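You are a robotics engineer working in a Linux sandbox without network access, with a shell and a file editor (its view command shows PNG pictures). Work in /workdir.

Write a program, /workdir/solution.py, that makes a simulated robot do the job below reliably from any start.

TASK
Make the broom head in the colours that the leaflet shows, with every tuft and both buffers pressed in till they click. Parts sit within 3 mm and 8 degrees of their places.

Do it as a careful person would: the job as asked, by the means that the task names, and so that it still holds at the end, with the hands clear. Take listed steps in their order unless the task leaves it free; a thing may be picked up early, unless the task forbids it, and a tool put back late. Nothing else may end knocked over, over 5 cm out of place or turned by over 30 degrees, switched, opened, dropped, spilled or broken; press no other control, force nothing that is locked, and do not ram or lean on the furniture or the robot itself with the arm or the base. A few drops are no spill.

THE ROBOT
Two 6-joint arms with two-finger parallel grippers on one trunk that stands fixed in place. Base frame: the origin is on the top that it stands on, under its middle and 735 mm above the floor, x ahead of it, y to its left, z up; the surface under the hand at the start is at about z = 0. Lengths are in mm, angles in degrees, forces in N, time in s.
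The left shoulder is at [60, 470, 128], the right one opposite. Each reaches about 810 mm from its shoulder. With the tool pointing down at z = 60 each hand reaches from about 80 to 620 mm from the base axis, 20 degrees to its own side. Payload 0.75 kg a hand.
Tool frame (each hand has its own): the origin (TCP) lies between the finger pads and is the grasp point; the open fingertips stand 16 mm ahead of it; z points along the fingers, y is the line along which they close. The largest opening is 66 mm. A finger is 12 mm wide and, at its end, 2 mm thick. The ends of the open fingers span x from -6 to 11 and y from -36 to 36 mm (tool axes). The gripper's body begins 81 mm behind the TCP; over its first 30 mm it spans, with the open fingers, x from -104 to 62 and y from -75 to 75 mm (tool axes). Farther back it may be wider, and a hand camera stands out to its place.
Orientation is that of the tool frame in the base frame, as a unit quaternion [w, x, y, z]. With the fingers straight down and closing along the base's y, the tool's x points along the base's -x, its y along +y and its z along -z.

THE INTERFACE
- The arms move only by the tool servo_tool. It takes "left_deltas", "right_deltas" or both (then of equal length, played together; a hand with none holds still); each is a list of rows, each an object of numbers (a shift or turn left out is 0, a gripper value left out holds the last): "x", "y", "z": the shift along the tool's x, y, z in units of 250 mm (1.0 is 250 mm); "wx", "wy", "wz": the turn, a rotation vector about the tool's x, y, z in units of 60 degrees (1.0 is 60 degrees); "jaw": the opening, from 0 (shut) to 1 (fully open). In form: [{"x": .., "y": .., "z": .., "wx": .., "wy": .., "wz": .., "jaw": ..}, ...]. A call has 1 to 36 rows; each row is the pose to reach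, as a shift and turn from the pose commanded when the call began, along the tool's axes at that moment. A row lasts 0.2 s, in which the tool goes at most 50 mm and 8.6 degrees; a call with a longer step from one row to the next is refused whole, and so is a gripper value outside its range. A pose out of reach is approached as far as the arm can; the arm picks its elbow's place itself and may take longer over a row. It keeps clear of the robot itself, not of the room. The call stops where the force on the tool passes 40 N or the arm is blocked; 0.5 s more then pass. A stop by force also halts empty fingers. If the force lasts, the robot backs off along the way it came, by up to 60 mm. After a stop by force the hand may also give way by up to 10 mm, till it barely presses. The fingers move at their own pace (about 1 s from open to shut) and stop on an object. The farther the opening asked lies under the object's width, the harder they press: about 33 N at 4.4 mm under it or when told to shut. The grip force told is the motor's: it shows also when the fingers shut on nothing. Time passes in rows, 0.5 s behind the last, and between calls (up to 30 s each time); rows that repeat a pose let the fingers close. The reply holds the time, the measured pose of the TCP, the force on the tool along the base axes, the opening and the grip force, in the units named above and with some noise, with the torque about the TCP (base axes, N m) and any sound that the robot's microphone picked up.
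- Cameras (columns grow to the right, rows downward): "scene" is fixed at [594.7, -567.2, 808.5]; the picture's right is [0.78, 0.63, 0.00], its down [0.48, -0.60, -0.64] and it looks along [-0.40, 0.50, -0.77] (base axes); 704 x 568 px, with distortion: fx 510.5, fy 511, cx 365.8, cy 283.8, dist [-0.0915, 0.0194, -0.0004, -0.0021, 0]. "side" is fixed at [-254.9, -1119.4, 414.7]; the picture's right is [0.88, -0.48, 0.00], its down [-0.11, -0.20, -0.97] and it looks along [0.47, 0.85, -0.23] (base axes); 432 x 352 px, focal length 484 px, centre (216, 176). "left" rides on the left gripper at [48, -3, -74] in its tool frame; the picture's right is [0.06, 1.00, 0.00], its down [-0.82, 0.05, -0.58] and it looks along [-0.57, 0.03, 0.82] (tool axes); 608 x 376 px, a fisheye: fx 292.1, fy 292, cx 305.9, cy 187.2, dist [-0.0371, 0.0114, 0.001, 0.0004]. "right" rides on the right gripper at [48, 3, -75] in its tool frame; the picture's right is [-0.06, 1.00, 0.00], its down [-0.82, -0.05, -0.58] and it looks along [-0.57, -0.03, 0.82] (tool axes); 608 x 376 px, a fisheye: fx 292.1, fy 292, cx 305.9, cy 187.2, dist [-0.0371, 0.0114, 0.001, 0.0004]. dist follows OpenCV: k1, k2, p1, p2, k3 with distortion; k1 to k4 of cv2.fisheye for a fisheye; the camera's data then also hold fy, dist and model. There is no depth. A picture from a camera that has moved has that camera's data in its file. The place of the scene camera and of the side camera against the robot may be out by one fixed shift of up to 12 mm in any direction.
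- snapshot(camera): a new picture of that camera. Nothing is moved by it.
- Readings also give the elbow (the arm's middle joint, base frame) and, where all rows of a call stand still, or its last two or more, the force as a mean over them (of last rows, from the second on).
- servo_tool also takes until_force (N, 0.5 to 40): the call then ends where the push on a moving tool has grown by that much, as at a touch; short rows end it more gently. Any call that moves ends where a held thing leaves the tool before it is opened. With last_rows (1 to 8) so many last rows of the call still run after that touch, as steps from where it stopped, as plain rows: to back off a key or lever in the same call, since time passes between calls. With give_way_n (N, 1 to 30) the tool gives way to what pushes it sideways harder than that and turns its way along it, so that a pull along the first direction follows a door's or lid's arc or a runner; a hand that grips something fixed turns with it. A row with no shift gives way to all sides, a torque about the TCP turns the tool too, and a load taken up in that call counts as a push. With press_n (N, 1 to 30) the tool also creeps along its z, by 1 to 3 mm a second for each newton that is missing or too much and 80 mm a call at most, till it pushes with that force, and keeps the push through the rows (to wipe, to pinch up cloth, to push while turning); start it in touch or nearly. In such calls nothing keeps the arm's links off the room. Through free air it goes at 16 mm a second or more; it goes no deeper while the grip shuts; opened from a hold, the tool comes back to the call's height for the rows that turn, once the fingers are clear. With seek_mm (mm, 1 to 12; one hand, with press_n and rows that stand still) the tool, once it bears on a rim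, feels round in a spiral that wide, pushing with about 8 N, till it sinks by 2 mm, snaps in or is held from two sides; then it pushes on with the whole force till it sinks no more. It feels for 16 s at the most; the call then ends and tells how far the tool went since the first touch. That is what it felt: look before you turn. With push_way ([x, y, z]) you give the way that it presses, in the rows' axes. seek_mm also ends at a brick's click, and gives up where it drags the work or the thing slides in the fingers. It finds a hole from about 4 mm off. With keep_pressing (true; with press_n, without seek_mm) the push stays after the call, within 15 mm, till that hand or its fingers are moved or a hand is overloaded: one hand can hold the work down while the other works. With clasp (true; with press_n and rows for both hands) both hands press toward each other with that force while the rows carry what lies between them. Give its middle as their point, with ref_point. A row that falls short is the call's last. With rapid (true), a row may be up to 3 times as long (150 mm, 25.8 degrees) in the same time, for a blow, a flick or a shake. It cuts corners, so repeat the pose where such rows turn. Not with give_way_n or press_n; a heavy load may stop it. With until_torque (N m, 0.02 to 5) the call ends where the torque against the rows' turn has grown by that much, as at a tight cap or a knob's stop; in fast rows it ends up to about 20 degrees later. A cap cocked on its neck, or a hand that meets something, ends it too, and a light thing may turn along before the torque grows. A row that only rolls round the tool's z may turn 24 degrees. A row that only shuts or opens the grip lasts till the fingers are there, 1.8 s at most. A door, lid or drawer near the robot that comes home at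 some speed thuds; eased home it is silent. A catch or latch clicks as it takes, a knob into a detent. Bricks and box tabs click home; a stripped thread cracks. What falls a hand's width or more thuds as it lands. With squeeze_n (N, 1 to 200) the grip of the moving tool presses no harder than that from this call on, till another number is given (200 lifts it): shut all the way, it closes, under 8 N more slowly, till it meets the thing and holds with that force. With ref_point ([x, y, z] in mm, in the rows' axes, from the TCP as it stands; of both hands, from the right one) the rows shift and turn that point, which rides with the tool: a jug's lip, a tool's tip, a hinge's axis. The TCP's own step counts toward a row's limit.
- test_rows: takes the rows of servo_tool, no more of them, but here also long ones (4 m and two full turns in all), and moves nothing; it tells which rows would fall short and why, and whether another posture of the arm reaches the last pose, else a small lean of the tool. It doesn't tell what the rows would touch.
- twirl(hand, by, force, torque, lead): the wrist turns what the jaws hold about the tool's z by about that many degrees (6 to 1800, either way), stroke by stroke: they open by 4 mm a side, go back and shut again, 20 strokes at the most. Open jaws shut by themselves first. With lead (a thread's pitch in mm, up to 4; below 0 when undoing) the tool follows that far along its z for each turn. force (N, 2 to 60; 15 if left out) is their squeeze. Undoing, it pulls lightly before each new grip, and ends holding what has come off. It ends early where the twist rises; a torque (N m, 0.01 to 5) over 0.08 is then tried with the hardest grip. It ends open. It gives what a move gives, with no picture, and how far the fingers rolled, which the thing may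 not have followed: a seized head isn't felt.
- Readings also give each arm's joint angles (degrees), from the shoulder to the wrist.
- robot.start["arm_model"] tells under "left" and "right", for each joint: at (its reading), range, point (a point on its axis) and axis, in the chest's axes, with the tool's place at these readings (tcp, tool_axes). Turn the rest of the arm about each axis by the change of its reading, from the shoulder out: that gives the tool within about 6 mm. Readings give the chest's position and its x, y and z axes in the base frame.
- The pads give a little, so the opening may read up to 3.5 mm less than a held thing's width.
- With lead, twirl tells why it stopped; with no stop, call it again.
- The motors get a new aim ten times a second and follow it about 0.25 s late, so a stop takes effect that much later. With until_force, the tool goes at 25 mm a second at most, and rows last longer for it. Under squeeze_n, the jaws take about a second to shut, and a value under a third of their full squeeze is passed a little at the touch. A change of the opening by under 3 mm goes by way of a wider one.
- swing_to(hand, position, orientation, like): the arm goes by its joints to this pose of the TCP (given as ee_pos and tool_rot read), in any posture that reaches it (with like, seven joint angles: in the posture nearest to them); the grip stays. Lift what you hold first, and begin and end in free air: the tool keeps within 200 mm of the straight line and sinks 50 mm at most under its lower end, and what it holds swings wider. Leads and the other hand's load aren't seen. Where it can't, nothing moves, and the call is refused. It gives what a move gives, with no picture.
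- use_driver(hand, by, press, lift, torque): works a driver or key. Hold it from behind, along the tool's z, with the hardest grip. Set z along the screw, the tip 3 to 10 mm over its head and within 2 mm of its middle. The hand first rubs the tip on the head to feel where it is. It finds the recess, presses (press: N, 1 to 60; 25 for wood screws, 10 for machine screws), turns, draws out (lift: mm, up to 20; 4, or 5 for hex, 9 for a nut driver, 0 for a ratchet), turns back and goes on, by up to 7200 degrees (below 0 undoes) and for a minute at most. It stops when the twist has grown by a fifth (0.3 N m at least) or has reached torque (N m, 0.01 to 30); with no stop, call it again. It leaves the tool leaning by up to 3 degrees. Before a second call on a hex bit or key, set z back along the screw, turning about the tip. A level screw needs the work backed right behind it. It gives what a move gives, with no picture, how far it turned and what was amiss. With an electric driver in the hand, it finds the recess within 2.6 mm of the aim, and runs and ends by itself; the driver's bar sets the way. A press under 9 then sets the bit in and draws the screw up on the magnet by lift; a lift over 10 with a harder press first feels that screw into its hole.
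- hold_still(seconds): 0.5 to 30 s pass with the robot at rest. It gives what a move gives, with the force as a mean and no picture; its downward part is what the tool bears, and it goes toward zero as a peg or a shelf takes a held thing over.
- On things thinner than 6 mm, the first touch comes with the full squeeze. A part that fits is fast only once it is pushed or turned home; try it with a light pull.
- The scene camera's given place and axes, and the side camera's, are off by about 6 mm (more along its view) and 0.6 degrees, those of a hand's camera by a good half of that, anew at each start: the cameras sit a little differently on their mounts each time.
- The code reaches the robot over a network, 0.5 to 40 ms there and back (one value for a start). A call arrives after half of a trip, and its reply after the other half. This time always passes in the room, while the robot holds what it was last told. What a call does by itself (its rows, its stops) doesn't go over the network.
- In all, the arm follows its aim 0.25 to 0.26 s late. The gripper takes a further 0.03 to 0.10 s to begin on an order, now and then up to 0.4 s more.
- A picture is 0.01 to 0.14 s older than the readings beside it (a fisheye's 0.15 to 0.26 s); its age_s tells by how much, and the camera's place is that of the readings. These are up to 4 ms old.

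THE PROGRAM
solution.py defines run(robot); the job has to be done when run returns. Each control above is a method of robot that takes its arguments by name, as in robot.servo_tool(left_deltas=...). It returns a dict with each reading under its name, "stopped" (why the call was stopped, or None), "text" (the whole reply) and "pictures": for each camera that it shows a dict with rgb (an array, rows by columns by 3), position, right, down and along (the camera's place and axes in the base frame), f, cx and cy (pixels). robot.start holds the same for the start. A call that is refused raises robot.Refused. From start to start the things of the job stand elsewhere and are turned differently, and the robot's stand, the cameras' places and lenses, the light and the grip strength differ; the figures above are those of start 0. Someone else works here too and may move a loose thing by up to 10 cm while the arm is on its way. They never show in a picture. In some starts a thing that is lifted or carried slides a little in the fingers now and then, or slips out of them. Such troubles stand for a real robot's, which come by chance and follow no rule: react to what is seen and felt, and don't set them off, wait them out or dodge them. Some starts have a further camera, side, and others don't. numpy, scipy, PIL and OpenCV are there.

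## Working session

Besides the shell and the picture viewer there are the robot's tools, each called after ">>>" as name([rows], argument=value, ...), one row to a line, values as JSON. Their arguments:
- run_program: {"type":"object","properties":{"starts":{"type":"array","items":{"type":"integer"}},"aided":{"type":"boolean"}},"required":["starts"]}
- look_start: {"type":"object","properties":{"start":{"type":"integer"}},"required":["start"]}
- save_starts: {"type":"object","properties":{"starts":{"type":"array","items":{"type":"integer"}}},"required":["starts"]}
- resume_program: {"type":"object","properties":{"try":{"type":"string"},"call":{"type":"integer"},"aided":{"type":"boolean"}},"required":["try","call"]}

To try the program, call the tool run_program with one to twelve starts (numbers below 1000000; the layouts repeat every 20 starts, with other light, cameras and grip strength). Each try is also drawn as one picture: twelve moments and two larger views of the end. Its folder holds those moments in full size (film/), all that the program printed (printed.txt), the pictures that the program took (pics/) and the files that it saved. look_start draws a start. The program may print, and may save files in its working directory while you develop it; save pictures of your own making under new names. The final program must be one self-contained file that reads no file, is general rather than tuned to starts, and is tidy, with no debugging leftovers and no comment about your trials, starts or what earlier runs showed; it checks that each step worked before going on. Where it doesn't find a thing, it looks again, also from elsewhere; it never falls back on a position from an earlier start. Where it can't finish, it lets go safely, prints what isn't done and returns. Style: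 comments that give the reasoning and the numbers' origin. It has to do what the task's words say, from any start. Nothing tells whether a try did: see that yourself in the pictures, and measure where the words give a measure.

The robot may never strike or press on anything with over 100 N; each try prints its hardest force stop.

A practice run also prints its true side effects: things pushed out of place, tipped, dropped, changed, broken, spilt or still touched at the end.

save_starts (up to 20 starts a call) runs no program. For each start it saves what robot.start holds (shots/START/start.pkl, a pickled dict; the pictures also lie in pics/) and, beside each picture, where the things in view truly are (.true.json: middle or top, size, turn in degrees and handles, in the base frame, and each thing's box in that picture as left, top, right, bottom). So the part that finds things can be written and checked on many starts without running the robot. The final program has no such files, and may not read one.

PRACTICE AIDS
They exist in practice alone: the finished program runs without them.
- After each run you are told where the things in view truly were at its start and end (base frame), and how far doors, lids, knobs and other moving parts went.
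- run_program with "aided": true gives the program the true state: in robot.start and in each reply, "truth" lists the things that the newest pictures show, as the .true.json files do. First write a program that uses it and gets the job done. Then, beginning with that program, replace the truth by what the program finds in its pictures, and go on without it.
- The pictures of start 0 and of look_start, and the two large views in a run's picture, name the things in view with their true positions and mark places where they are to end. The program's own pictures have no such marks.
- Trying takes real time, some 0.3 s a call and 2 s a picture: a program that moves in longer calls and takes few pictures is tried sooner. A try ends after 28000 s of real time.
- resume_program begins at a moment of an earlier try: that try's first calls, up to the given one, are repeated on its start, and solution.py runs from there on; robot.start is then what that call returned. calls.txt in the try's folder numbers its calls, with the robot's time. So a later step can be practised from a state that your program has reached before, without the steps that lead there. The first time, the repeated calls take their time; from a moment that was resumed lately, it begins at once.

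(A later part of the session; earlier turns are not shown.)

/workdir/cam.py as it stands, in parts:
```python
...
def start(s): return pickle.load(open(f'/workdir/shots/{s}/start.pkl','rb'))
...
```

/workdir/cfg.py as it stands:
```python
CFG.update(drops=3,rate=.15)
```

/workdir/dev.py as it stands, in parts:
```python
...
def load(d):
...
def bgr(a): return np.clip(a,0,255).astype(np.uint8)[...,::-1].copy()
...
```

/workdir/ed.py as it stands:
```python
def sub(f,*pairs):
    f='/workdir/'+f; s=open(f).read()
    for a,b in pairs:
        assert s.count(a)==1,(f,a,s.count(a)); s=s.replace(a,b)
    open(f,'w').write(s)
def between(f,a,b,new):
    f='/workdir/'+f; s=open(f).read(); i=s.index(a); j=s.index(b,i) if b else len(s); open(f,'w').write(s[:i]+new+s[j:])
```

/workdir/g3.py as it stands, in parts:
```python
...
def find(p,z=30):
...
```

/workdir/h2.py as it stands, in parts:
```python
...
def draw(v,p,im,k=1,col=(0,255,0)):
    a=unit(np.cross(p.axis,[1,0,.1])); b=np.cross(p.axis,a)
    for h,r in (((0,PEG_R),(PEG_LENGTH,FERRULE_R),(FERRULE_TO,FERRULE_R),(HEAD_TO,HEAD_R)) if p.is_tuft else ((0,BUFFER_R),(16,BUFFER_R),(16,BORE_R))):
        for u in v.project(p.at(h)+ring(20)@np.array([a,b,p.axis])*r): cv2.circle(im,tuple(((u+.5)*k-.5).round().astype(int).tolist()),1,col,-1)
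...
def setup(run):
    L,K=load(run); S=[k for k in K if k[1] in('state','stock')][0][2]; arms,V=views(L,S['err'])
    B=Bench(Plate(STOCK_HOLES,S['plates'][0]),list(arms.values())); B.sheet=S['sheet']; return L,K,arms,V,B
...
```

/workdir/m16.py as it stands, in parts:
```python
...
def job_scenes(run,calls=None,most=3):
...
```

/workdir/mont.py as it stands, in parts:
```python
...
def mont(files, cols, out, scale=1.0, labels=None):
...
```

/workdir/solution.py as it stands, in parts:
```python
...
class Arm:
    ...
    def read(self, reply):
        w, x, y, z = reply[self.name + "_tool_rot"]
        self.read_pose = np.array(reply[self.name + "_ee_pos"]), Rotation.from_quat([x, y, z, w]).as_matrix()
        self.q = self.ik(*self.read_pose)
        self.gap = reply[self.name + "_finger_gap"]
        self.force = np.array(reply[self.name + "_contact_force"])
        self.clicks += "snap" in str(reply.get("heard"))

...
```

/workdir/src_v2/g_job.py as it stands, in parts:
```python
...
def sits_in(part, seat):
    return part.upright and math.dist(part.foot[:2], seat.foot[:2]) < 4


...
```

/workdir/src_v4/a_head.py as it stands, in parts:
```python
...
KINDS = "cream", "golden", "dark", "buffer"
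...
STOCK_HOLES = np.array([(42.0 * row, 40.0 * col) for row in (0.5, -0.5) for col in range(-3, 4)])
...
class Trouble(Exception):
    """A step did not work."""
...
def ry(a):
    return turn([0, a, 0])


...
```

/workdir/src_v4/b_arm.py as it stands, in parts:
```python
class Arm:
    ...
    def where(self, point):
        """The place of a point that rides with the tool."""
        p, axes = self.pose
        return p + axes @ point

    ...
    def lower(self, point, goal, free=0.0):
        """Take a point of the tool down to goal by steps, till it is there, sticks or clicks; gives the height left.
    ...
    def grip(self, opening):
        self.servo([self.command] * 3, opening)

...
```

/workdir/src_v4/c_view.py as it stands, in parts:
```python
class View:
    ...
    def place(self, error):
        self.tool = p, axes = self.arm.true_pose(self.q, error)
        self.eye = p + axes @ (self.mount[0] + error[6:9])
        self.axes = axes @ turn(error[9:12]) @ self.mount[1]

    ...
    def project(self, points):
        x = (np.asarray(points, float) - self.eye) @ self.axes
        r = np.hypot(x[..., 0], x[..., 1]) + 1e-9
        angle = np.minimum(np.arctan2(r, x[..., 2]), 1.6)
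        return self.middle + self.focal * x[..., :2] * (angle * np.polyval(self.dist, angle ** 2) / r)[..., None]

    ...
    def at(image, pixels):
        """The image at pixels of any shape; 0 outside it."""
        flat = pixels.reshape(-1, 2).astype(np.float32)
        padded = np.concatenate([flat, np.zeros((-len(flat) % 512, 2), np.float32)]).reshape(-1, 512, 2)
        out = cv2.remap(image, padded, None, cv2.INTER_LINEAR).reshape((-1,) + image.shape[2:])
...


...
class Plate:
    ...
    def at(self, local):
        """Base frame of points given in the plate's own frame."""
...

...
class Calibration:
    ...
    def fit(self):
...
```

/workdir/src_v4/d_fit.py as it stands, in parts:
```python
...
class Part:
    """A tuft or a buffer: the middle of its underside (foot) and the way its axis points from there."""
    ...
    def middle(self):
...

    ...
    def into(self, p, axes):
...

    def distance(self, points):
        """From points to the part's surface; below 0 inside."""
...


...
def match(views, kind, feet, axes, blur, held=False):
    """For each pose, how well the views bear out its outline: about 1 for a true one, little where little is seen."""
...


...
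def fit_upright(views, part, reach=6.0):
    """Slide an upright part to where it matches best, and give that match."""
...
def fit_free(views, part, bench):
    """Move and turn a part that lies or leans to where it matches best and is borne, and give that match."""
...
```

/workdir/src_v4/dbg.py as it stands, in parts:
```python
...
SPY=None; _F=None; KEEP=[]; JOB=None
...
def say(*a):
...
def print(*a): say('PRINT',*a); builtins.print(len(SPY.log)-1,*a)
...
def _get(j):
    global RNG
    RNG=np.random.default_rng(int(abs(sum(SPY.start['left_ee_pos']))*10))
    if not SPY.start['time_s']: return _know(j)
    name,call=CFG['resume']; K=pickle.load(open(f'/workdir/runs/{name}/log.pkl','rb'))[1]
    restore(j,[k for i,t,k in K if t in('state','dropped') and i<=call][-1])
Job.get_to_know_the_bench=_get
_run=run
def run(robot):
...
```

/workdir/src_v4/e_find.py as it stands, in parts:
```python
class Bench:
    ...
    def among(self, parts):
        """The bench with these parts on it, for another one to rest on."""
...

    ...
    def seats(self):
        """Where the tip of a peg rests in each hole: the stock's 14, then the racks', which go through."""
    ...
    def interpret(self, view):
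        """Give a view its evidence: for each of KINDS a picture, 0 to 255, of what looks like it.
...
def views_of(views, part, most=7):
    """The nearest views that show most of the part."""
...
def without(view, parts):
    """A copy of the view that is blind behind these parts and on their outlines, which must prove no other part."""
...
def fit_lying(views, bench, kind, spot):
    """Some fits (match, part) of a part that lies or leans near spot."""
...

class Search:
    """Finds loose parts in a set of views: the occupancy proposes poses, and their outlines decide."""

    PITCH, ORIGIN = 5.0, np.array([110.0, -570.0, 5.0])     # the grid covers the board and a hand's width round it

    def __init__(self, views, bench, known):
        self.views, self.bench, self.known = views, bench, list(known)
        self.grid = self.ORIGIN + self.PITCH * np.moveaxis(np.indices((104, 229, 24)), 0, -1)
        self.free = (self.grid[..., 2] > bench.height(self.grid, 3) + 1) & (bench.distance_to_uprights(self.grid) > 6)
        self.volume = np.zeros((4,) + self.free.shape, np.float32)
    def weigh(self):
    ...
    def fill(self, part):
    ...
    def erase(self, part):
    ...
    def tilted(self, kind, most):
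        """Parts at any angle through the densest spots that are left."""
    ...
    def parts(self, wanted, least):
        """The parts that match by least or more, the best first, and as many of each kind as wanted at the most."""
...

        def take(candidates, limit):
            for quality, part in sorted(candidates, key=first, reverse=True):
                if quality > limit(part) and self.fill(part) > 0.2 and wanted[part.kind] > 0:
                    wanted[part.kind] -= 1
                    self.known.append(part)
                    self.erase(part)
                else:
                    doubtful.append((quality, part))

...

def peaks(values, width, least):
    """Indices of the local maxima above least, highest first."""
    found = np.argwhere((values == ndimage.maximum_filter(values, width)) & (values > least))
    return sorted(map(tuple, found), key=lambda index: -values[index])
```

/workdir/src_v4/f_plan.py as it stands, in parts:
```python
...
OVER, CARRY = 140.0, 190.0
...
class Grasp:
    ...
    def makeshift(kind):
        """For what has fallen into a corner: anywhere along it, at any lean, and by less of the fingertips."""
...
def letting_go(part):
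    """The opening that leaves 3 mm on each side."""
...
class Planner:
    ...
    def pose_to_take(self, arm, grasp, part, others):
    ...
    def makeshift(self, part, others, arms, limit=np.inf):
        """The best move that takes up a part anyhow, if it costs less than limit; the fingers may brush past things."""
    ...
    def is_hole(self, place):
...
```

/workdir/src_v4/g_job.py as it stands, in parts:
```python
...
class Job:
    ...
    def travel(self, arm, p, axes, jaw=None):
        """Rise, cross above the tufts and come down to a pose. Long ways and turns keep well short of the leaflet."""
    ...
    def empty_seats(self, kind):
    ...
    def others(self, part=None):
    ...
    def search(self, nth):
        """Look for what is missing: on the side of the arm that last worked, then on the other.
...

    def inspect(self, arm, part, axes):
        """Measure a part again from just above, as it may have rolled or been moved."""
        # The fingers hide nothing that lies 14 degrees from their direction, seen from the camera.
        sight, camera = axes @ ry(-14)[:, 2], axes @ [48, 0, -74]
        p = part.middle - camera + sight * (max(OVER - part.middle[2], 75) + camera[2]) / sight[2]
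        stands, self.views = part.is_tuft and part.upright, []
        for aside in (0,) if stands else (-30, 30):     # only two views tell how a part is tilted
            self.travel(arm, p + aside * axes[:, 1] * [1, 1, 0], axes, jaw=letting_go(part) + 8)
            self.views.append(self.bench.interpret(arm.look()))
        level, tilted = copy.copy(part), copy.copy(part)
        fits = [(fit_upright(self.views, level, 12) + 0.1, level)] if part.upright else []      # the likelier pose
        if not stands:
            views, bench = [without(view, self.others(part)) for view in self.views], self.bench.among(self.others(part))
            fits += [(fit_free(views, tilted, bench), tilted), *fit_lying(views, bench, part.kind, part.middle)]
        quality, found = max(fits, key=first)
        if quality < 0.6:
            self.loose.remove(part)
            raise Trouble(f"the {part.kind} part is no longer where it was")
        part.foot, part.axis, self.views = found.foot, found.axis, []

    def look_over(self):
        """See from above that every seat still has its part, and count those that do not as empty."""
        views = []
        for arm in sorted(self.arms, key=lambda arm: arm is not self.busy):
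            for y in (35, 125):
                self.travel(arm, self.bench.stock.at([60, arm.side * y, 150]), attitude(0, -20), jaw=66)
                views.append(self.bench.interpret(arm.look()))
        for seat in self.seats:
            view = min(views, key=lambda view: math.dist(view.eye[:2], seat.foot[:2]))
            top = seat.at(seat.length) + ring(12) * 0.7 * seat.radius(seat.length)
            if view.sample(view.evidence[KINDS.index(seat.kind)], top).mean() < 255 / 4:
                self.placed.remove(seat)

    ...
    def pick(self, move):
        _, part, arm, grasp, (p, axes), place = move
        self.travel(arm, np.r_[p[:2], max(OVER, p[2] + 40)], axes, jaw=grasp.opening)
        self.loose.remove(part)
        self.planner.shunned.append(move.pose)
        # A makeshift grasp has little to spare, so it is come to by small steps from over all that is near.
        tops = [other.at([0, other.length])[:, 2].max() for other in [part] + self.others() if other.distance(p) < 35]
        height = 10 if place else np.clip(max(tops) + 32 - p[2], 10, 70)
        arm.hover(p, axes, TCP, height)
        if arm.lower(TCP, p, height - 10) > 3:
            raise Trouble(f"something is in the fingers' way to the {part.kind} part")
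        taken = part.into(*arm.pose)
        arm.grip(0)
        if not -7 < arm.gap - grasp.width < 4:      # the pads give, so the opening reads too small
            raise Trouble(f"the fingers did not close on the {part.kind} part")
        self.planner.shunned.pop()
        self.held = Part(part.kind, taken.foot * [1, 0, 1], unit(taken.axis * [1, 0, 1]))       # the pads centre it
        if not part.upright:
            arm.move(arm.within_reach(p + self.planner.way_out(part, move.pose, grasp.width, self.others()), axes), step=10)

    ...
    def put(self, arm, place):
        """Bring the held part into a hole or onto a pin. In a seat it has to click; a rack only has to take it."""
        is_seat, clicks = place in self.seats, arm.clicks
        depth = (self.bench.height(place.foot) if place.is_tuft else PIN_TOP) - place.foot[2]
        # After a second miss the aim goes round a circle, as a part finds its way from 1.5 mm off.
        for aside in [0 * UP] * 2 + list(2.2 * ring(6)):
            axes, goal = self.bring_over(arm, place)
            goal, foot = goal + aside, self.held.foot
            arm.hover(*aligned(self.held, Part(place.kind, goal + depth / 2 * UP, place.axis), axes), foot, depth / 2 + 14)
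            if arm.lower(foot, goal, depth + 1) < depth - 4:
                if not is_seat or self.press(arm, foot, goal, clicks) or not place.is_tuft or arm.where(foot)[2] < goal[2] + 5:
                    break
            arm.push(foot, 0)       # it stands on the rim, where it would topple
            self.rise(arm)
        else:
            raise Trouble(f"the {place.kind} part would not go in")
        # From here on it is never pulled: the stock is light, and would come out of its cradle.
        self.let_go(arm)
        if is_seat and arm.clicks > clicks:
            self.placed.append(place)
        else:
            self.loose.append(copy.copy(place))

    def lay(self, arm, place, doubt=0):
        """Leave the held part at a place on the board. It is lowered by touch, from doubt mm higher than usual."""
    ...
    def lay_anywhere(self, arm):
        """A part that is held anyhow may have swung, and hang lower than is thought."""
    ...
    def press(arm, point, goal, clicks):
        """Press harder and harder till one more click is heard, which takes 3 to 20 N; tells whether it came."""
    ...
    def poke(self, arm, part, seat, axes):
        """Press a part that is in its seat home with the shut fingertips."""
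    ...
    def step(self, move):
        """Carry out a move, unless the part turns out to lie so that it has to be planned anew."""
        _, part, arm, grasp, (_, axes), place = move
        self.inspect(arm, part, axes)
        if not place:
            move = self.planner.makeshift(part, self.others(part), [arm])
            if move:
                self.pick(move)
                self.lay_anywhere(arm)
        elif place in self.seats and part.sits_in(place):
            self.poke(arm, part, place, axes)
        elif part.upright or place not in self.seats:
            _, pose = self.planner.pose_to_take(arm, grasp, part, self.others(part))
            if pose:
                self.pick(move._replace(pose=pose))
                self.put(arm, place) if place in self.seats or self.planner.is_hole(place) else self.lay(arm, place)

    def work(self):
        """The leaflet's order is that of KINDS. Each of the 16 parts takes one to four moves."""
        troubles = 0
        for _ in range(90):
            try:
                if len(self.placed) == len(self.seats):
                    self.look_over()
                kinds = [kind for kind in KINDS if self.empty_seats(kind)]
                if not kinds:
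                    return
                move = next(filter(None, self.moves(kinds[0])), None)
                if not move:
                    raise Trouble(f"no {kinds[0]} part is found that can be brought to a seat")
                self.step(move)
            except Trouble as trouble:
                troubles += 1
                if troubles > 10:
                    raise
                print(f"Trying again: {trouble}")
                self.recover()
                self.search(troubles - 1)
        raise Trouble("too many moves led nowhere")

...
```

```bash
cd /workdir && cat > n1.py <<'E'
from m16 import *
# match of "upright in seat" for every empty seat and kind, at the stock-takings of job runs
for a in sys.argv[1:]:
    run,_,c=a.partition(':')
    for name,views,B,known,wanted,T in job_scenes(run,[int(x) for x in c.split(',')] if c else None):
        S=Search(views,B,known); S.weigh(); W=[without(v,known) for v in views]; out=[]
        for seat in B.seats[:14]:
            if any(math.dist(seat[:2],p.foot[:2])<8 for p in known): continue
            for kind in KINDS[:3]:
                if wanted[kind]<1: continue
                p=Part(kind,seat); vs=views_of(views,p); q=fit_upright(vs,p,3); f=S.fill(p)
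                p2=Part(kind,seat); vs2=views_of(W,p2); q2=fit_upright(vs2,p2,3) if vs2 else 0
                true=any(kind in t['name'] and math.dist(t['c'],p.middle)<8 for t in T)
                if true or q>.45 or q2>.45: out.append(f"  {'TRUE' if true else '    '} {kind} q{q:.2f} n{len(vs)} without {q2:.2f} n{len(vs2)} fill{f:.2f} off{math.dist(p.foot,seat):.1f}")
        print(name,[(t['name'][:5],t['c'].round().tolist(),t['tilt']) for t in T]); print(*out,sep='\n')
E
grep -n STOCK runs/019_start4/say.txt | cut -c1-120 | head -4; grep STOCK runs/019_start2/say.txt | cut -c1-120; python3 n1.py 019_start4:240,291 019_start2:371,435,480,538,589
```

```text
1:123 161s STOCK {'cream': 0, 'golden': 0, 'dark': 0, 'buffer': 0}
33:240 319s STOCK {'cream': 0, 'golden': 0, 'dark': 0, 'buffer': 0} cream[173.7, -137.8, 41.6][0.2, 0.67, 0.72]
37:291 392s STOCK {'cream': 0, 'golden': 0, 'dark': 0, 'buffer': 0} cream[174.2, -72.8, 25.0][0.19, -0.18, 0.96]
60:389 515s STOCK {'cream': 0, 'golden': 0, 'dark': 0, 'buffer': 0}
123 160s STOCK {'cream': 0, 'golden': 0, 'dark': 0, 'buffer': 0} golden[469.1, -304.2, 6.4][0.99, -0.01, 0.1] cream[328.
371 506s STOCK {'cream': 0, 'golden': 0, 'dark': 0, 'buffer': 0} golden[469.1, -304.2, 6.4][0.99, -0.01, 0.1] cream[171.
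436 620s STOCK {'cream': 0, 'golden': 0, 'dark': 0, 'buffer': 0} golden[469.1, -304.2, 6.6][1.0, -0.01, 0.09] cream[161.
480 688s STOCK {'cream': 0, 'golden': 0, 'dark': 0, 'buffer': 0} golden[469.2, -304.7, 6.5][1.0, -0.0, 0.1] cream[176.8,
538 774s STOCK {'cream': 0, 'golden': 0, 'dark': 0, 'buffer': 0} golden[468.9, -304.1, 6.8][1.0, -0.02, 0.08] cream[177.
589 867s STOCK {'cream': 0, 'golden': 0, 'dark': 0, 'buffer': 0} golden[468.9, -304.1, 6.8][1.0, -0.02, 0.08]
019_start4:240 [('cream', [189.0, -87.0, 62.0], 0)]
       cream q0.64 n3 without 0.64 n3 fill0.00 off6.3
       cream q0.61 n3 without 0.61 n3 fill0.00 off4.5
       cream q0.50 n4 without 0.50 n3 fill0.00 off3.1
       cream q0.47 n7 without 0.47 n7 fill0.00 off3.6
       cream q0.49 n1 without 0.49 n1 fill0.00 off4.5
       cream q0.58 n3 without 0.58 n3 fill0.00 off5.0
       cream q0.46 n3 without 0.46 n3 fill0.14 off6.5
  TRUE cream q0.81 n4 without 0.94 n2 fill0.21 off1.1
       cream q0.52 n5 without 0.66 n3 fill0.02 off4.7
       cream q0.54 n6 without 0.55 n6 fill0.00 off4.1
019_start4:291 [('cream', [189.0, -87.0, 62.0], 0)]
       cream q0.52 n6 without 0.53 n6 fill0.00 off0.8
       cream q0.49 n4 without 0.51 n4 fill0.04 off2.4
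       cream q0.35 n3 without 0.55 n1 fill0.17 off0.4
       cream q0.35 n2 without 0.56 n1 fill0.03 off5.4
       cream q0.50 n6 without 0.50 n6 fill0.01 off1.6
  TRUE cream q1.07 n3 without 1.12 n3 fill0.22 off0.7
       cream q0.42 n3 without 0.46 n3 fill0.00 off1.5
       cream q0.47 n2 without 0.46 n1 fill0.00 off1.8
019_start2:371 [('cream', [192.0, 18.0, 63.0], 0), ('golde', [509.0, -304.0, 10.0], 86)]
       cream q0.42 n4 without 0.56 n3 fill0.00 off1.5
       cream q0.52 n7 without 0.56 n7 fill0.00 off0.8
       cream q0.47 n4 without 0.51 n4 fill0.00 off2.5
       cream q0.34 n4 without 0.56 n2 fill0.15 off6.0
  TRUE cream q0.66 n7 without 0.91 n4 fill0.27 off0.7
       golden q0.39 n7 without 0.48 n4 fill0.00 off0.8
       cream q0.50 n7 without 0.55 n6 fill0.04 off0.8
       cream q0.50 n7 without 0.50 n7 fill0.02 off0.5
019_start2:480 [('cream', [192.0, 18.0, 63.0], 0), ('golde', [509.0, -304.0, 10.0], 86)]
       cream q0.49 n7 without 0.49 n7 fill0.00 off1.8
       cream q0.50 n7 without 0.50 n7 fill0.06 off2.9
       cream q0.33 n4 without 0.46 n1 fill0.32 off6.4
       cream q0.50 n3 without 0.60 n2 fill0.00 off2.9
       cream q0.54 n7 without 0.55 n7 fill0.03 off3.5
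  TRUE cream q0.86 n4 without 1.10 n2 fill0.63 off1.1
       golden q0.44 n4 without 0.55 n2 fill0.00 off0.8
       cream q0.35 n4 without 0.56 n2 fill0.09 off5.1
       cream q0.52 n3 without 0.51 n3 fill0.00 off3.9Traceback (most recent call last):
  File "/workdir/n1.py", line 11, in <module>
    p=Part(kind,seat); vs=views_of(views,p); q=fit_upright(vs,p,3); f=S.fill(p)
                                               ~~~~~~~~~~~^^^^^^^^
  File "/workdir/src/d_fit.py", line 152, in fit_upright
    foot = feet[match(views, part.kind, feet, UP, 1.4).argmax()]
                ~~~~~^^^^^^^^^^^^^^^^^^^^^^^^^^^^^^^^^
  File "/workdir/src/d_fit.py", line 125, in match
    found, sought = np.sum([outline_match(view, kind, feet, axes, blur, held) for view in views], axis=0)
    ^^^^^^^^^^^^^
TypeError: cannot unpack non-iterable numpy.float64 object
```

```bash
cd /workdir && cat > n2.py <<'E'
import re,glob,sys,numpy as np
R=[]
for f in sorted(glob.glob('runs/01[89]_*/say.txt')):
    for l in open(f):
        m=re.match(r'(\d+) \d+s   look ([\d.]+) (\w+)(\[[^]]*\])(\[[^]]*\])? truth-(\[[^]]*\]) tilt (\d+)',l)
        if m and not ('019_start4' in f and int(m[1])>300):
            d=np.linalg.norm(eval(m[6])); R.append((float(m[2]),m[3],bool(m[5]),round(d),int(m[7]),f[5:-8],m[1]))
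R.sort()
print(len(R)); print(*R[:32],sep='\n')
print('bad but high',[r for r in R[32:] if r[3]>9])
E
python3 n2.py; grep -h -A4 "rack$" runs/01[89]*/say.txt | grep lower | awk '{print int($4+.5)}' | sort -n | uniq -c
```

```text
419
(0.2, 'golden', False, 90, 86, '019_start13', '467')
(0.41, 'cream', True, 12, 0, '019_start2', '494')
(0.54, 'cream', True, 29, 0, '019_start4', '247')
(0.55, 'cream', False, 34, 86, '019_start17', '354')
(0.58, 'cream', False, 5, 0, '018_start17', '284')
(0.59, 'cream', False, 6, 0, '019_start17', '222')
(0.64, 'cream', True, 12, 0, '019_start2', '487')
(0.64, 'cream', True, 17, 0, '019_start2', '378')
(0.65, 'cream', True, 19, 0, '019_start2', '545')
(0.65, 'golden', False, 2, 8, '019_start2', '819')
(0.66, 'dark', False, 6, 1, '019_start1', '861')
(0.68, 'cream', True, 19, 0, '019_start2', '392')
(0.69, 'cream', True, 2, 86, '018_start4', '617')
(0.72, 'cream', False, 3, 0, '019_start3', '305')
(0.72, 'cream', True, 6, 86, '018_start11', '728')
(0.73, 'cream', False, 4, 0, '018_start4', '400')
(0.73, 'cream', False, 9, 0, '018_start17', '184')
(0.73, 'cream', True, 22, 0, '019_start2', '385')
(0.74, 'cream', True, 4, 86, '018_start4', '623')
(0.74, 'cream', True, 7, 86, '019_start1', '518')
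(0.74, 'dark', False, 2, 0, '019_start8', '460')
(0.75, 'cream', True, 4, 86, '018_start4', '588')
(0.75, 'golden', False, 5, 0, '018_start15', '637')
(0.76, 'cream', False, 2, 0, '018_start8', '157')
(0.76, 'cream', False, 5, 0, '019_start5', '348')
(0.76, 'dark', False, 3, 0, '019_start3', '745')
(0.77, 'cream', False, 2, 0, '019_start8', '156')
(0.78, 'cream', False, 6, 0, '019_start2', '156')
(0.78, 'cream', False, 9, 0, '019_start17', '127')
(0.78, 'cream', True, 2, 86, '018_start4', '435')
(0.79, 'cream', False, 1, 0, '018_start10', '246')
(0.79, 'cream', False, 3, 0, '019_start3', '335')
bad but high [(0.81, 'cream', False, 37, 86, '018_start11', '480'), (0.87, 'cream', False, 10, 0, '018_start17', '217'), (0.88, 'cream', False, 10, 0, '019_start17', '157'), (0.89, 'cream', False, 10, 0, '018_start1', '213'), (0.89, 'cream', False, 10, 0, '019_start16', '223'), (0.91, 'cream', False, 10, 0, '019_start1', '270'), (0.94, 'cream', False, 10, 0, '019_start16', '190'), (0.97, 'golden', False, 10, 0, '019_start12', '615'), (0.98, 'cream', False, 10, 0, '018_start1', '182'), (0.98, 'cream', False, 10, 0, '019_start16', '158'), (1.01, 'cream', True, 11, 64, '019_start17', '289'), (1.01, 'dark', False, 10, 0, '019_start1', '774'), (1.05, 'dark', False, 10, 0, '019_start16', '817'), (1.06, 'cream', False, 11, 0, '019_start1', '214'), (1.08, 'cream', True, 11, 64, '018_start17', '130')]
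     12 0
      8 1
      2 2
      1 5
      1 9
      1 53
```

```bash
cd /workdir && cat > n3.py <<'E'
from h2 import *
ims=[]
for a in sys.argv[1:]:
    run,c=a.split(':'); L,K,arms,V,B=setup(run); k=[k for i,t,k in K if t=='look' and i==int(c)][0]; v=V[max(j for j in V if j<=int(c))]
    p=Part(*k['part']); u=v.project(p.at(60)).round().astype(int); im=cv2.resize(bgr(v.rgb),None,fx=2,fy=2,interpolation=cv2.INTER_CUBIC); raw=im.copy(); draw(v,p,im,2)
    x,y=np.clip(2*u-130,0,[1216-260,752-260]); ims+=[raw[y:y+260,x:x+260],im[y:y+260,x:x+260]]
mont(ims,4,'v/a.png')
E
python3 n3.py 019_start17:222 018_start17:284 018_start11:480 019_start3:305
```

```text
(no output)
```

View /workdir/v/a.png

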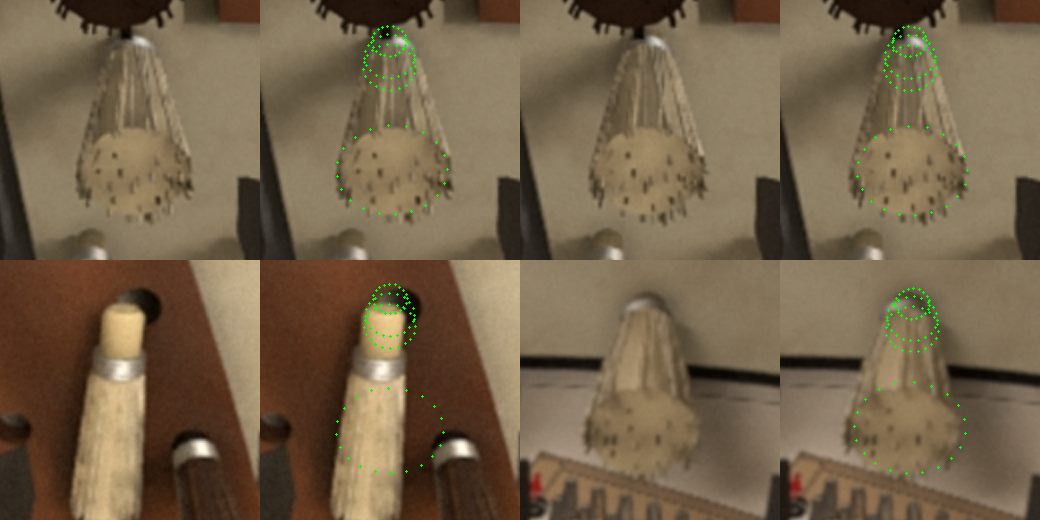

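```bash
cd /workdir && cat > n4.py <<'E'
from h2 import *
import glob
R=[]
for run in sys.argv[1:]:
    L,K,arms,V,B=setup(run); S=None
    for i,t,k in K:
        if t=='state': S=k
        if t=='look' and k['part'][0]=='cream' and k['part'][2][2]==1 and not(run=='019_start4' and i>300):
            ids=[j for j in V if j<=i]; v=V[ids[-1]]
            for a,c in zip(arms.values(),S['board']): a.board_colour=c
            B.interpret(v); p=Part(*k['part']); oth=[Part(*S['seats'][j]) for j in S['placed']]+[Part(*x) for x in S['loose']]
            me=min(oth,key=lambda o:math.dist(o.middle,p.middle)); oth.remove(me)
            a=Part('cream',me.foot); b=Part('cream',me.foot); qa=fit_upright([v],a,12); qb=fit_upright([without(v,oth)],b,12)
            R.append((round(qa,2),round(qb,2),round(math.dist(a.foot,b.foot),1),run,i))
R.sort(); print(*[r for r in R if r[0]<.75 or r[1]<.75 or r[2]>1],len(R),sep='\n')
E
(python3 n4.py 019_start{1,2,3,4,5,7} 018_start{17,11,4} > /tmp/o1.txt 2>&1 & python3 n4.py 019_start{8,12,13,16,17,19} 018_start{8,10,15} > /tmp/o2.txt 2>&1; wait); cat /tmp/o1.txt /tmp/o2.txt | sed 's/np.float64//g'
```

```text
((0.57), (0.51), 0.3, '018_start17', 284)
((0.72), (0.72), 0.0, '019_start3', 305)
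((0.73), (0.7), 0.3, '018_start4', 400)
((0.73), (0.73), 0.0, '018_start17', 184)
62
((0.55), (0.55), 0.0, '019_start17', 354)
((0.59), (0.51), 0.3, '019_start17', 222)
((0.76), (0.7), 0.2, '018_start8', 157)
((0.77), (0.73), 0.0, '019_start8', 156)
60
```

```bash
cd /workdir && grep STOCK runs/019_start12/say.txt | cut -c1-150 | head -6; python3 m16.py 019_start12:$(grep STOCK runs/019_start12/say.txt | sed -n 2,5p | cut -d' ' -f1 | paste -sd,) | cut -c1-220; cat k1.py | head -30
```

```text
123 164s STOCK {'cream': 0, 'golden': 0, 'dark': 0, 'buffer': 0}
273 360s STOCK {'cream': 1, 'golden': 0, 'dark': 0, 'buffer': 0}
316 422s STOCK {'cream': 1, 'golden': 0, 'dark': 0, 'buffer': 0}
420 568s STOCK {'cream': 1, 'golden': 0, 'dark': 0, 'buffer': 0}
463 627s STOCK {'cream': 0, 'golden': 0, 'dark': 0, 'buffer': 0} cream[169.7, -30.7, 8.0][-0.96, 0.27, 0.06]
894 1213s STOCK {'cream': 0, 'golden': 0, 'dark': 0, 'buffer': 0} dark[310.4, 63.4, 27.8][1.0, 0.03, -0.04]
019_start12:273 14 views 13s true 1 of 1 bad 2 phantoms [(0.65, 'crea'), (0.5, 'crea'), (0.46, 'crea')]
  FALSE cream q0.65 f0.21 mid[288.  17. 116.] tilt41 d192
  MISSED cream  [133. -21.  10.] tilt86 cands(q,f,d,tilt) []
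019_start12:316 14 views 5s true 1 of 1 bad 2 phantoms [(0.85, 'crea'), (0.65, 'crea'), (0.63, 'crea')]
  FALSE cream q0.85 f0.50 mid[420.  60.  68.] tilt9 d304
  MISSED cream  [133. -21.  10.] tilt86 cands(q,f,d,tilt) []
019_start12:420 14 views 5s true 1 of 1 bad 0 phantoms [(0.57, 'crea'), (0.36, 'crea')]
  ok cream q0.73 f0.26 d3.6 tilt 86/86 z10
019_start12:463 14 views 9s true 1 of 1 bad 0 phantoms [(0.74, 'crea'), (0.66, 'crea'), (0.42, 'crea')]
  ok cream q0.89 f0.47 d1.9 tilt 85/86 z10
from h2 import *
# best views of a place in the last survey of a run
def crops(run,c,n=4,size=300,zoom=1.0,upto=10**9):
    L,K,arms,V,B=setup(run); ks=[i for i in V if i<=upto][-28:]; c=np.array(c,float)
    vs=sorted([V[i] for i in ks if V[i].sample(V[i].clear,c[None])[0]>.9],key=lambda v:np.linalg.norm(v.eye-c))[:n]; ims=[]
    for v in vs:
        u=v.project(c); k=np.linalg.norm(v.eye-c)/130*zoom; M=np.array([[k,0,size/2-k*u[0]],[0,k,size/2-k*u[1]]])
        ims.append(cv2.warpAffine(bgr(255*(v.rgb/230)**.8),M,(size,size),flags=cv2.INTER_CUBIC))
    return ims+[np.zeros((size,size,3),np.uint8)]*(n-len(ims))
if __name__=='__main__':
    ims=[]
    for run,c in (('018_start1',(260,-53,105)),('018_start2',(220,-53,66)),('018_start4',(173,-337,22)),('018_start7',(357,111,22)),('018_start8',(270,-77,22)),('018_start17',(214,-28,46))):
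        ims+=crops(run,c,2)
    mont(ims,4,'v/a.png')
```

```bash
cd /workdir && cat ed.py && cat > e1.py <<'E'
from ed import *
sub('src/e_find.py',
('''class Search:
    """Finds''','''def fit_seated(views, bench, kind):
    """Fits (match, part) of tufts that stand in the stock, where their neighbours hide most of them.

    The rim of an empty hole matches by up to 0.7, a tuft in it by 0.9 or more.
    """
    for seat in bench.seats[:len(STOCK_HOLES)] if kind != "buffer" else ():
        part = Part(kind, seat)
        shown = views_of(views, part)
        if shown and all(other.distance(part.middle) > 5 for other in bench.parts):
            quality = fit_upright(shown, part, 3)
            if quality > 0.8 and math.dist(part.foot, seat) < 4:
                yield quality, part


class Search:
    """Finds'''),
('''        def take(candidates, limit):
            for quality, part in sorted(candidates, key=first, reverse=True):
                if quality > limit(part) and self.fill(part) > 0.2 and wanted[part.kind] > 0:
''','''        def take(find, limit, fill=0.2):
            candidates = doubtful + [found for kind in KINDS if wanted[kind] for found in find(kind)]
            for quality, part in sorted(candidates, key=first, reverse=True):
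                if quality > limit(part) and self.fill(part) > fill and wanted[part.kind] > 0:
'''))
E
sed -n '/def parts/,/return self.known/p' src/e_find.py
```

```text
def sub(f,*pairs):
    f='/workdir/'+f; s=open(f).read()
    for a,b in pairs:
        assert s.count(a)==1,(f,a,s.count(a)); s=s.replace(a,b)
    open(f,'w').write(s)
def between(f,a,b,new):
    f='/workdir/'+f; s=open(f).read(); i=s.index(a); j=s.index(b,i) if b else len(s); open(f,'w').write(s[:i]+new+s[j:])
    def parts(self, wanted, least):
        """The parts that match by least or more, the best first, and as many of each kind as wanted at the most."""
        wanted, doubtful, before = dict(wanted), [], len(self.known)

        def take(candidates, limit):
            for quality, part in sorted(candidates, key=first, reverse=True):
                if quality > limit(part) and self.fill(part) > 0.2 and wanted[part.kind] > 0:
                    wanted[part.kind] -= 1
                    self.known.append(part)
                    self.erase(part)
                else:
                    doubtful.append((quality, part))

        self.weigh()
        # A buffer that leans on an edge still matches a level one by 0.85.
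        take([found for kind in KINDS if wanted[kind] for found in self.upright(kind)], lambda part: 0.65 if part.is_tuft else 0.9)
        if any(wanted.values()):
            self.views = [without(view, self.known) for view in self.views]
            self.weigh()
            take(doubtful + [found for kind in KINDS if wanted[kind] for found in self.tilted(kind, 4 + 2 * wanted[kind])], lambda part: least)
        return self.known[before:]
```

```bash
cd /workdir && cat > e1.py <<'E'
from ed import *
sub('src/e_find.py',
('''class Search:
    """Finds''','''def fit_seated(views, bench, kind):
    """Fits (match, part) of tufts that stand in the stock, where their neighbours hide most of them.

    The rim of an empty hole matches by up to 0.7, a tuft in it by 0.9 or more.
    """
    for seat in bench.seats[:len(STOCK_HOLES)] if kind != "buffer" else ():
        part = Part(kind, seat)
        shown = views_of(views, part)
        if shown and (quality := fit_upright(shown, part, 3)) > 0.8 and math.dist(part.foot, seat) < 4:
            yield quality, part


class Search:
    """Finds'''))
between('src/e_find.py','    def parts(self, wanted, least):','def peaks(','''    def parts(self, wanted, least):
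        """The parts that match by least or more, the best first, and as many of each kind as wanted at the most."""
        wanted, doubtful, before = dict(wanted), [], len(self.known)

        def candidates(find):
            return [found for kind in KINDS if wanted[kind] > 0 for found in find(kind)]

        def take(found, limit, fill=0.2):
            for quality, part in sorted(found, key=first, reverse=True):
                if quality > limit(part) and self.fill(part) > fill and wanted[part.kind] > 0:
                    wanted[part.kind] -= 1
                    self.known.append(part)
                    self.erase(part)
                else:
                    doubtful.append((quality, part))

        self.weigh()
        # A buffer that leans on an edge still matches a level one by 0.85.
        take(candidates(self.upright), lambda part: 0.65 if part.is_tuft else 0.9)
        if max(wanted.values()) > 0:
            self.views = [without(view, self.known) for view in self.views]
            self.weigh()
            take(candidates(lambda kind: fit_seated(self.views, self.bench, kind)), lambda part: least, 0.1)
            take(doubtful + candidates(lambda kind: self.tilted(kind, 4 + 2 * wanted[kind])), lambda part: least)
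        return self.known[before:]


''')
between('src/g_job.py','    def inspect(self','    def look_over','''    def inspect(self, arm, part, axes):
        """Measure a part again from just above, as it may have rolled or been moved."""
        # The fingers hide nothing that lies 14 degrees from their direction, seen from the camera.
        sight, camera = axes @ ry(-14)[:, 2], axes @ [48, 0, -74]
        p = part.middle - camera + sight * (max(OVER - part.middle[2], 75) + camera[2]) / sight[2]
        level, tilted, self.views = copy.copy(part), copy.copy(part), []

        def look(aside):
            self.travel(arm, p + aside * axes[:, 1] * [1, 1, 0], axes, jaw=letting_go(part) + 8)
            self.views.append(self.bench.interpret(arm.look()))

        quality, found = 0, level
        if part.is_tuft and part.upright:
            look(0)
            quality = fit_upright(self.views, level, 12)
        if quality < 0.7:
            look(-30)       # only two views tell how a part is tilted
            look(30)
            views, bench = [without(view, self.others(part)) for view in self.views], self.bench.among(self.others(part))
            upright = [(fit_upright(self.views, level, 12), level)] if part.upright else []
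            upright += [fit for fit in fit_seated(views, bench, part.kind) if math.dist(fit[1].middle, part.middle) < 60]
            fits = [(fit_free(views, tilted, bench), tilted), *fit_lying(views, bench, part.kind, part.middle)]
            quality, found = max(fits + [(quality + 0.1, fit) for quality, fit in upright], key=first)      # upright is likelier
        if quality < 0.6:
            self.loose.remove(part)
            raise Trouble(f"the {part.kind} part is no longer where it was")
        part.foot, part.axis, self.views = found.foot, found.axis, []

''')
sub('src/g_job.py',
('''        taken = part.into(*arm.pose)
        arm.grip(0)
''','''        taken, clicks = part.into(*arm.pose), arm.clicks
        arm.grip(0)
        if arm.clicks > clicks:
            raise Trouble(f"the {part.kind} part was in a seat, and has clicked home between the fingers")
'''),
('''            if arm.lower(foot, goal, depth + 1) < depth - 4:
                if not is_seat or self.press(arm, foot, goal, clicks) or not place.is_tuft or arm.where(foot)[2] < goal[2] + 5:
                    break
''','''            left = arm.lower(foot, goal, depth + 1)
            if is_seat and left < depth - 4:
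                self.press(arm, foot, goal, clicks)
                left = arm.where(foot)[2] - goal[2] if place.is_tuft else 0
            if left < 6 or arm.clicks > clicks:
                break
'''),
('''        self.inspect(arm, part, axes)
        if not place:
            move = self.planner.makeshift(part, self.others(part), [arm])
            if move:
                self.pick(move)
                self.lay_anywhere(arm)
        elif place in self.seats and part.sits_in(place):
            self.poke(arm, part, place, axes)
        elif part.upright or place not in self.seats:
            _, pose = self.planner.pose_to_take(arm, grasp, part, self.others(part))
            if pose:
                self.pick(move._replace(pose=pose))
                self.put(arm, place) if place in self.seats or self.planner.is_hole(place) else self.lay(arm, place)
''','''        self.inspect(arm, part, axes)
        if any(map(part.sits_in, self.empty_seats(part.kind))):     # it may have clicked already, so it is not pulled
            if place in self.seats and part.sits_in(place):
                self.poke(arm, part, place, axes)
        elif not place:
            if move := self.planner.makeshift(part, self.others(part), [arm]):
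                self.pick(move)
                self.lay_anywhere(arm)
        elif part.upright or place not in self.seats:
            _, pose = self.planner.pose_to_take(arm, grasp, part, self.others(part))
            if pose:
                self.pick(move._replace(pose=pose))
                leave = self.put if place in self.seats or self.planner.is_hole(place) else self.lay
                leave(arm, place)
'''),
('''        troubles = 0
        for _ in range(90):
''','''        troubles = []       # how many parts were set at each
        for _ in range(120):
'''),
('''                troubles += 1
                if troubles > 10:
                    raise
''','''                troubles.append(len(self.placed))
                if troubles.count(len(self.placed)) > 9:
                    raise
'''),
('self.search(troubles - 1)','self.search(len(troubles) - 1)'))
E
python3 e1.py && cat dev.py | head -20; python3 m16.py 019_start4:240,291 019_start2:371,436,480,538,589 | cut -c1-200
```

```text
import glob,pickle,cv2,numpy as np,json
np.set_printoptions(suppress=True,linewidth=170,precision=2)
for f in sorted(glob.glob('/workdir/src/[a-z]_*.py')): exec(compile(open(f).read(),f,'exec'))
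from mont import mont
def load(d):
    o=pickle.load(open(f'/workdir/runs/{d}/log.pkl','rb'))
    if isinstance(o,list): return [('snapshot' if r['tag']=='snap' else r['tag'],{},r) for r in o],[]
    import os
    files=iter(sorted((f for f in os.listdir(f'/workdir/runs/{d}/pics') if f.endswith('png') and not f.startswith('000')),key=lambda f:int(f.split('_')[0])))
    for n,k,r in o[0][1:]:
        for c,p in r.get('pictures',{}).items():
            if 'rgb' not in p:
                f=next(files); assert c in f; p['rgb']=cv2.imread(f'/workdir/runs/{d}/pics/{f}')[...,::-1].copy()
    return o
def views(L,err=None):
    class R: start=L[0][2]
    arms={h:Arm(R,h) for h in('left','right')}; V={}
    if err is not None: arms['left'].error,arms['right'].error=[np.r_[e,np.zeros(17-len(e))] for e in err]
    for i,(n,k,r) in enumerate(L):
        if 'left_ee_pos' in r:
019_start4:240 14 views 4s true 1 of 1 bad 0 phantoms [(0.45, 'crea'), (0.44, 'crea'), (0.3, 'crea')]
  ok cream q0.00 f0.00 d1.0 tilt 0/0 z62
019_start4:291 14 views 4s true 1 of 1 bad 0 phantoms [(0.21, 'crea')]
  ok cream q0.00 f0.00 d0.4 tilt 0/0 z62
019_start2:371 14 views 6s true 2 of 2 bad 1 phantoms [(0.39, 'gold'), (0.34, 'gold'), (0.33, 'gold')]
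  ok cream q0.00 f0.00 d1.1 tilt 0/0 z63
  MISSED golden [ 509. -304.   10.] tilt86 cands(q,f,d,tilt) []
019_start2:436 14 views 7s true 2 of 2 bad 0 phantoms [(0.33, 'gold')]
  ok cream q0.00 f0.00 d3.0 tilt 0/0 z63
  ok golden q1.08 f0.80 d0.8 tilt 85/86 z10
019_start2:480 14 views 9s true 2 of 2 bad 0 phantoms [(0.63, 'gold'), (0.5, 'crea'), (0.45, 'crea')]
  ok cream q0.00 f0.00 d1.1 tilt 0/0 z63
  ok golden q1.11 f0.81 d1.3 tilt 84/86 z10
019_start2:538 14 views 2s true 2 of 2 bad 4 phantoms [(0.76, 'gold'), (0.46, 'crea')]
  FALSE golden q0.76 f0.54 mid[ 491. -305.   40.] tilt0 d35
  FALSE cream q0.66 f0.56 mid[190.  20.  76.] tilt0 d13 ttilt0
  MISSED cream  [192.  18.  63.] tilt0 cands(q,f,d,tilt) [(0.66, 0.56, 13, 0)]
  MISSED golden [ 509. -304.   10.] tilt86 cands(q,f,d,tilt) []
019_start2:589 14 views 6s true 2 of 2 bad 1 phantoms [(0.39, 'gold'), (0.38, 'crea'), (0.35, 'gold')]
  ok cream q0.00 f0.00 d1.0 tilt 0/0 z63
  MISSED golden [ 509. -304.   10.] tilt86 cands(q,f,d,tilt) []
```

```bash
cd /workdir && cat > e2.py <<'E'
from ed import *
sub('src/dbg.py',
("""    name,call=CFG['resume']; K=pickle.load(open(f'/workdir/runs/{name}/log.pkl','rb'))[1]
""","""    for name,call in CFG['resume']:
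        L,K=pickle.load(open(f'/workdir/runs/{name}/log.pkl','rb'))
        if math.dist(L[call][2]['left_ee_pos']+L[call][2]['right_ee_pos'],SPY.start['left_ee_pos']+SPY.start['right_ee_pos'])<2: break
    say('resume',name,call)
"""),
("_run=run","""_moves=Job.moves
def _mv(j,k):
    CFG.setdefault('kind0',k)
    if CFG.get('one_kind') and k!=CFG['kind0']: raise SystemError('kind done')
    return _moves(j,k)
Job.moves=_mv
_run=run"""))
E
python3 e2.py; grep -n "dev drop" runs/019_start{4,2}/say.txt; grep -c . runs/017_start17/say.txt; python3 - <<'E'
import pickle
L,K=pickle.load(open('/workdir/runs/017_start17/log.pkl','rb'))
print([(i,t) for i,t,k in K if t in('dropped','round','stock')],len(L))
i,t,S=[k for k in K if k[1]=='dropped'][0]; print(S.keys(), S['placed'],[(p[0],p[1].round()) for p in S['loose']])
for n,k,r in L[i:]:
    for t in r.get('truth') or []:
        if 'buffer' in t['name'] and t['tilt']>100: print(t); break
    else: continue
    break
E
sed -n '195,200p' runs/019_start4/calls.txt | cut -c1-150
```

```text
runs/019_start4/say.txt:31:197 268s PRINT dev drop [189.9, -88.3, 190.0]
runs/019_start2/say.txt:73:328 457s PRINT dev drop [193.5, 16.3, 190.0]
117
[(123, 'stock'), (409, 'dropped'), (452, 'round'), (495, 'round'), (538, 'round'), (581, 'round')] 583
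dict_keys(['err', 'plates', 'sheet', 'seats', 'placed', 'loose', 'busy', 'held', 'board']) [1, 6, 12, 0, 3, 4] [('golden', array([363., -53.,  12.])), ('dark', array([ 414., -191.,   12.])), ('cream', array([436., -57.,  12.]))]
{'name': 'rubber buffer', 'centre': [291.0, -94.0, 20.0], 'size': [36.0, 34.0, 16.0], 'yaw': 170.0, 'tilt': 180, 'foot_top_z': [12.0, 28.0]}
195 264.4 s servo_tool
196 266.3 s servo_tool
197 268.0 s servo_tool
198 269.0 s servo_tool
199 275.1 s servo_tool
200 276.1 s hold_still
```

```bash
cd /workdir && sed -i "s/    say('resume',name,call)/    say('resume',name,call); CFG['one_kind']=name.startswith('019')/" src/dbg.py && echo "CFG.update(resume=[('019_start4',198),('019_start2',329),('017_start17',409)])" > cfg.py && ./mk.sh src/dbg.py cfg.py && python3 -c "import ast;ast.parse(open('solution.py').read())" && sed -n '327,331p' runs/019_start2/calls.txt
```

```text
327 455.1 s servo_tool
328 456.8 s servo_tool
329 457.7 s servo_tool
330 463.0 s servo_tool
331 464.0 s hold_still
```

>>> resume_program(try="019_start4", call=198, aided=true)

```text
start 4: the program ran to its end; ended at 484 s after 168 calls; force stops 0; side effects: none; picture: runs/020_start4/film.png
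truly, at the start (base frame, mm): cream tuft middle [381.0, -48.0, 52.0], turned -169.0 degrees; cream tuft middle [240.0, 211.0, 52.0], turned -54.0 degrees; cream tuft middle [421.0, 83.0, 52.0], turned 175.0 degrees; cream tuft middle [245.0, 151.0, 52.0], turned -162.0 degrees; cream tuft middle [320.0, 304.0, 52.0], turned -134.0 degrees; cream tuft middle [347.0, -101.0, 52.0], turned 178.0 degrees; golden tuft middle [411.0, -305.0, 52.0], turned 75.0 degrees; golden tuft middle [405.0, -253.0, 52.0], turned 108.0 degrees; golden tuft middle [422.0, -372.0, 52.0], turned -89.0 degrees; golden tuft middle [423.0, -165.0, 52.0], turned 92.0 degrees; dark brown tuft middle [394.0, -120.0, 52.0], turned -95.0 degrees; dark brown tuft middle [314.0, -463.0, 52.0], turned 100.0 degrees; dark brown tuft middle [365.0, -172.0, 52.0], turned -16.0 degrees; dark brown tuft middle [428.0, 215.0, 52.0], turned -132.0 degrees; rubber buffer middle [378.0, 297.0, 20.0], turned -9.0 degrees; rubber buffer middle [238.0, -326.0, 20.0], turned 39.0 degrees
truly, at the end (base frame, mm): cream tuft middle [230.0, -85.0, 62.0], turned -141.0 degrees; cream tuft middle [188.0, -45.0, 62.0], turned 35.0 degrees; cream tuft middle [230.0, -125.0, 62.0], turned 175.0 degrees; cream tuft middle [188.0, -85.0, 62.0], turned -141.0 degrees; cream tuft middle [230.0, -45.0, 62.0], turned 136.0 degrees; cream tuft middle [188.0, -125.0, 62.0], turned -92.0 degrees; golden tuft middle [411.0, -305.0, 52.0], turned 75.0 degrees; golden tuft middle [405.0, -253.0, 52.0], turned 108.0 degrees; golden tuft middle [422.0, -372.0, 52.0], turned -89.0 degrees; golden tuft middle [423.0, -165.0, 52.0], turned 92.0 degrees; dark brown tuft middle [394.0, -120.0, 52.0], turned -95.0 degrees; dark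 brown tuft middle [314.0, -463.0, 52.0], turned 100.0 degrees; dark brown tuft middle [365.0, -172.0, 52.0], turned -16.0 degrees; dark brown tuft middle [428.0, 215.0, 52.0], turned -132.0 degrees; rubber buffer middle [378.0, 297.0, 20.0], turned -9.0 degrees; rubber buffer middle [238.0, -326.0, 20.0], turned 39.0 degrees
11 Trying again: the cream part is no longer where it was
Traceback (most recent call last):
  File "solution.py", line 1788, in run
    try: _run(SPY)
         ~~~~^^^^^
  File "solution.py", line 1662, in run
    job.work()
    ~~~~~~~~^^
  File "solution.py", line 1633, in work
    move = next(filter(None, self.moves(kinds[0])), None)
                             ~~~~~~~~~~^^^^^^^^^^
  File "solution.py", line 1781, in _mv
    if CFG.get('one_kind') and k!=CFG['kind0']: raise SystemError('kind done')
                                                ^^^^^^^^^^^^^^^^^^^^^^^^^^^^^^
SystemError: kind done
```

>>> resume_program(try="017_start17", call=409, aided=true)

```text
start 17: the program ran to its end; ended at 1555 s after 678 calls; force stops 0; side effects: none; picture: runs/021_start17/film.png
truly, at the start (base frame, mm): cream tuft middle [412.0, -139.0, 52.0], turned 32.0 degrees; cream tuft middle [369.0, 402.0, 27.0], turned -168.0 degrees; cream tuft middle [433.0, -52.0, 52.0], turned -178.0 degrees; cream tuft middle [250.0, 280.0, 52.0], turned -117.0 degrees; cream tuft middle [435.0, 312.0, 52.0], turned 66.0 degrees; cream tuft middle [293.0, 356.0, 52.0], turned -177.0 degrees; golden tuft middle [360.0, -49.0, 52.0], turned 97.0 degrees; golden tuft middle [361.0, 66.0, 52.0], turned -117.0 degrees; golden tuft middle [441.0, -297.0, 52.0], turned 152.0 degrees; golden tuft middle [430.0, 52.0, 52.0], turned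 -44.0 degrees; dark brown tuft middle [412.0, 217.0, 52.0], turned 13.0 degrees; dark brown tuft middle [250.0, -241.0, 52.0], turned 122.0 degrees; dark brown tuft middle [413.0, -186.0, 52.0], turned -159.0 degrees; dark brown tuft middle [418.0, 151.0, 52.0], turned 146.0 degrees; rubber buffer middle [318.0, -124.0, 20.0], turned -161.0 degrees; rubber buffer middle [252.0, -296.0, 20.0], turned -96.0 degrees
truly, at the end (base frame, mm): cream tuft middle [230.0, -75.0, 62.0], turned -77.0 degrees; cream tuft middle [230.0, -35.0, 62.0], turned -6.0 degrees; cream tuft middle [188.0, -75.0, 62.0], turned -72.0 degrees; cream tuft middle [188.0, -35.0, 62.0], turned 48.0 degrees; cream tuft middle [188.0, 5.0, 62.0], turned 54.0 degrees; cream tuft middle [230.0, 5.0, 62.0], turned -162.0 degrees; golden tuft middle [188.0, -115.0, 62.0], turned 127.0 degrees; golden tuft middle [189.0, 45.0, 62.0], turned 153.0 degrees; golden tuft middle [230.0, -115.0, 62.0], turned -163.0 degrees; golden tuft middle [231.0, 45.0, 62.0], turned -74.0 degrees; dark brown tuft middle [231.0, 85.0, 62.0], turned -31.0 degrees; dark brown tuft middle [230.0, -155.0, 62.0], turned 106.0 degrees; dark brown tuft middle [188.0, -155.0, 62.0], turned -95.0 degrees; dark brown tuft middle [189.0, 85.0, 62.0], turned 160.0 degrees; rubber buffer middle [210.0, 128.0, 30.0], turned -172.0 degrees; rubber buffer middle [209.0, -198.0, 30.0], turned -125.0 degrees
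33 Trying again: no cream part is found that can be brought to a seat
678 Done: all tufts and both buffers clicked home.
```

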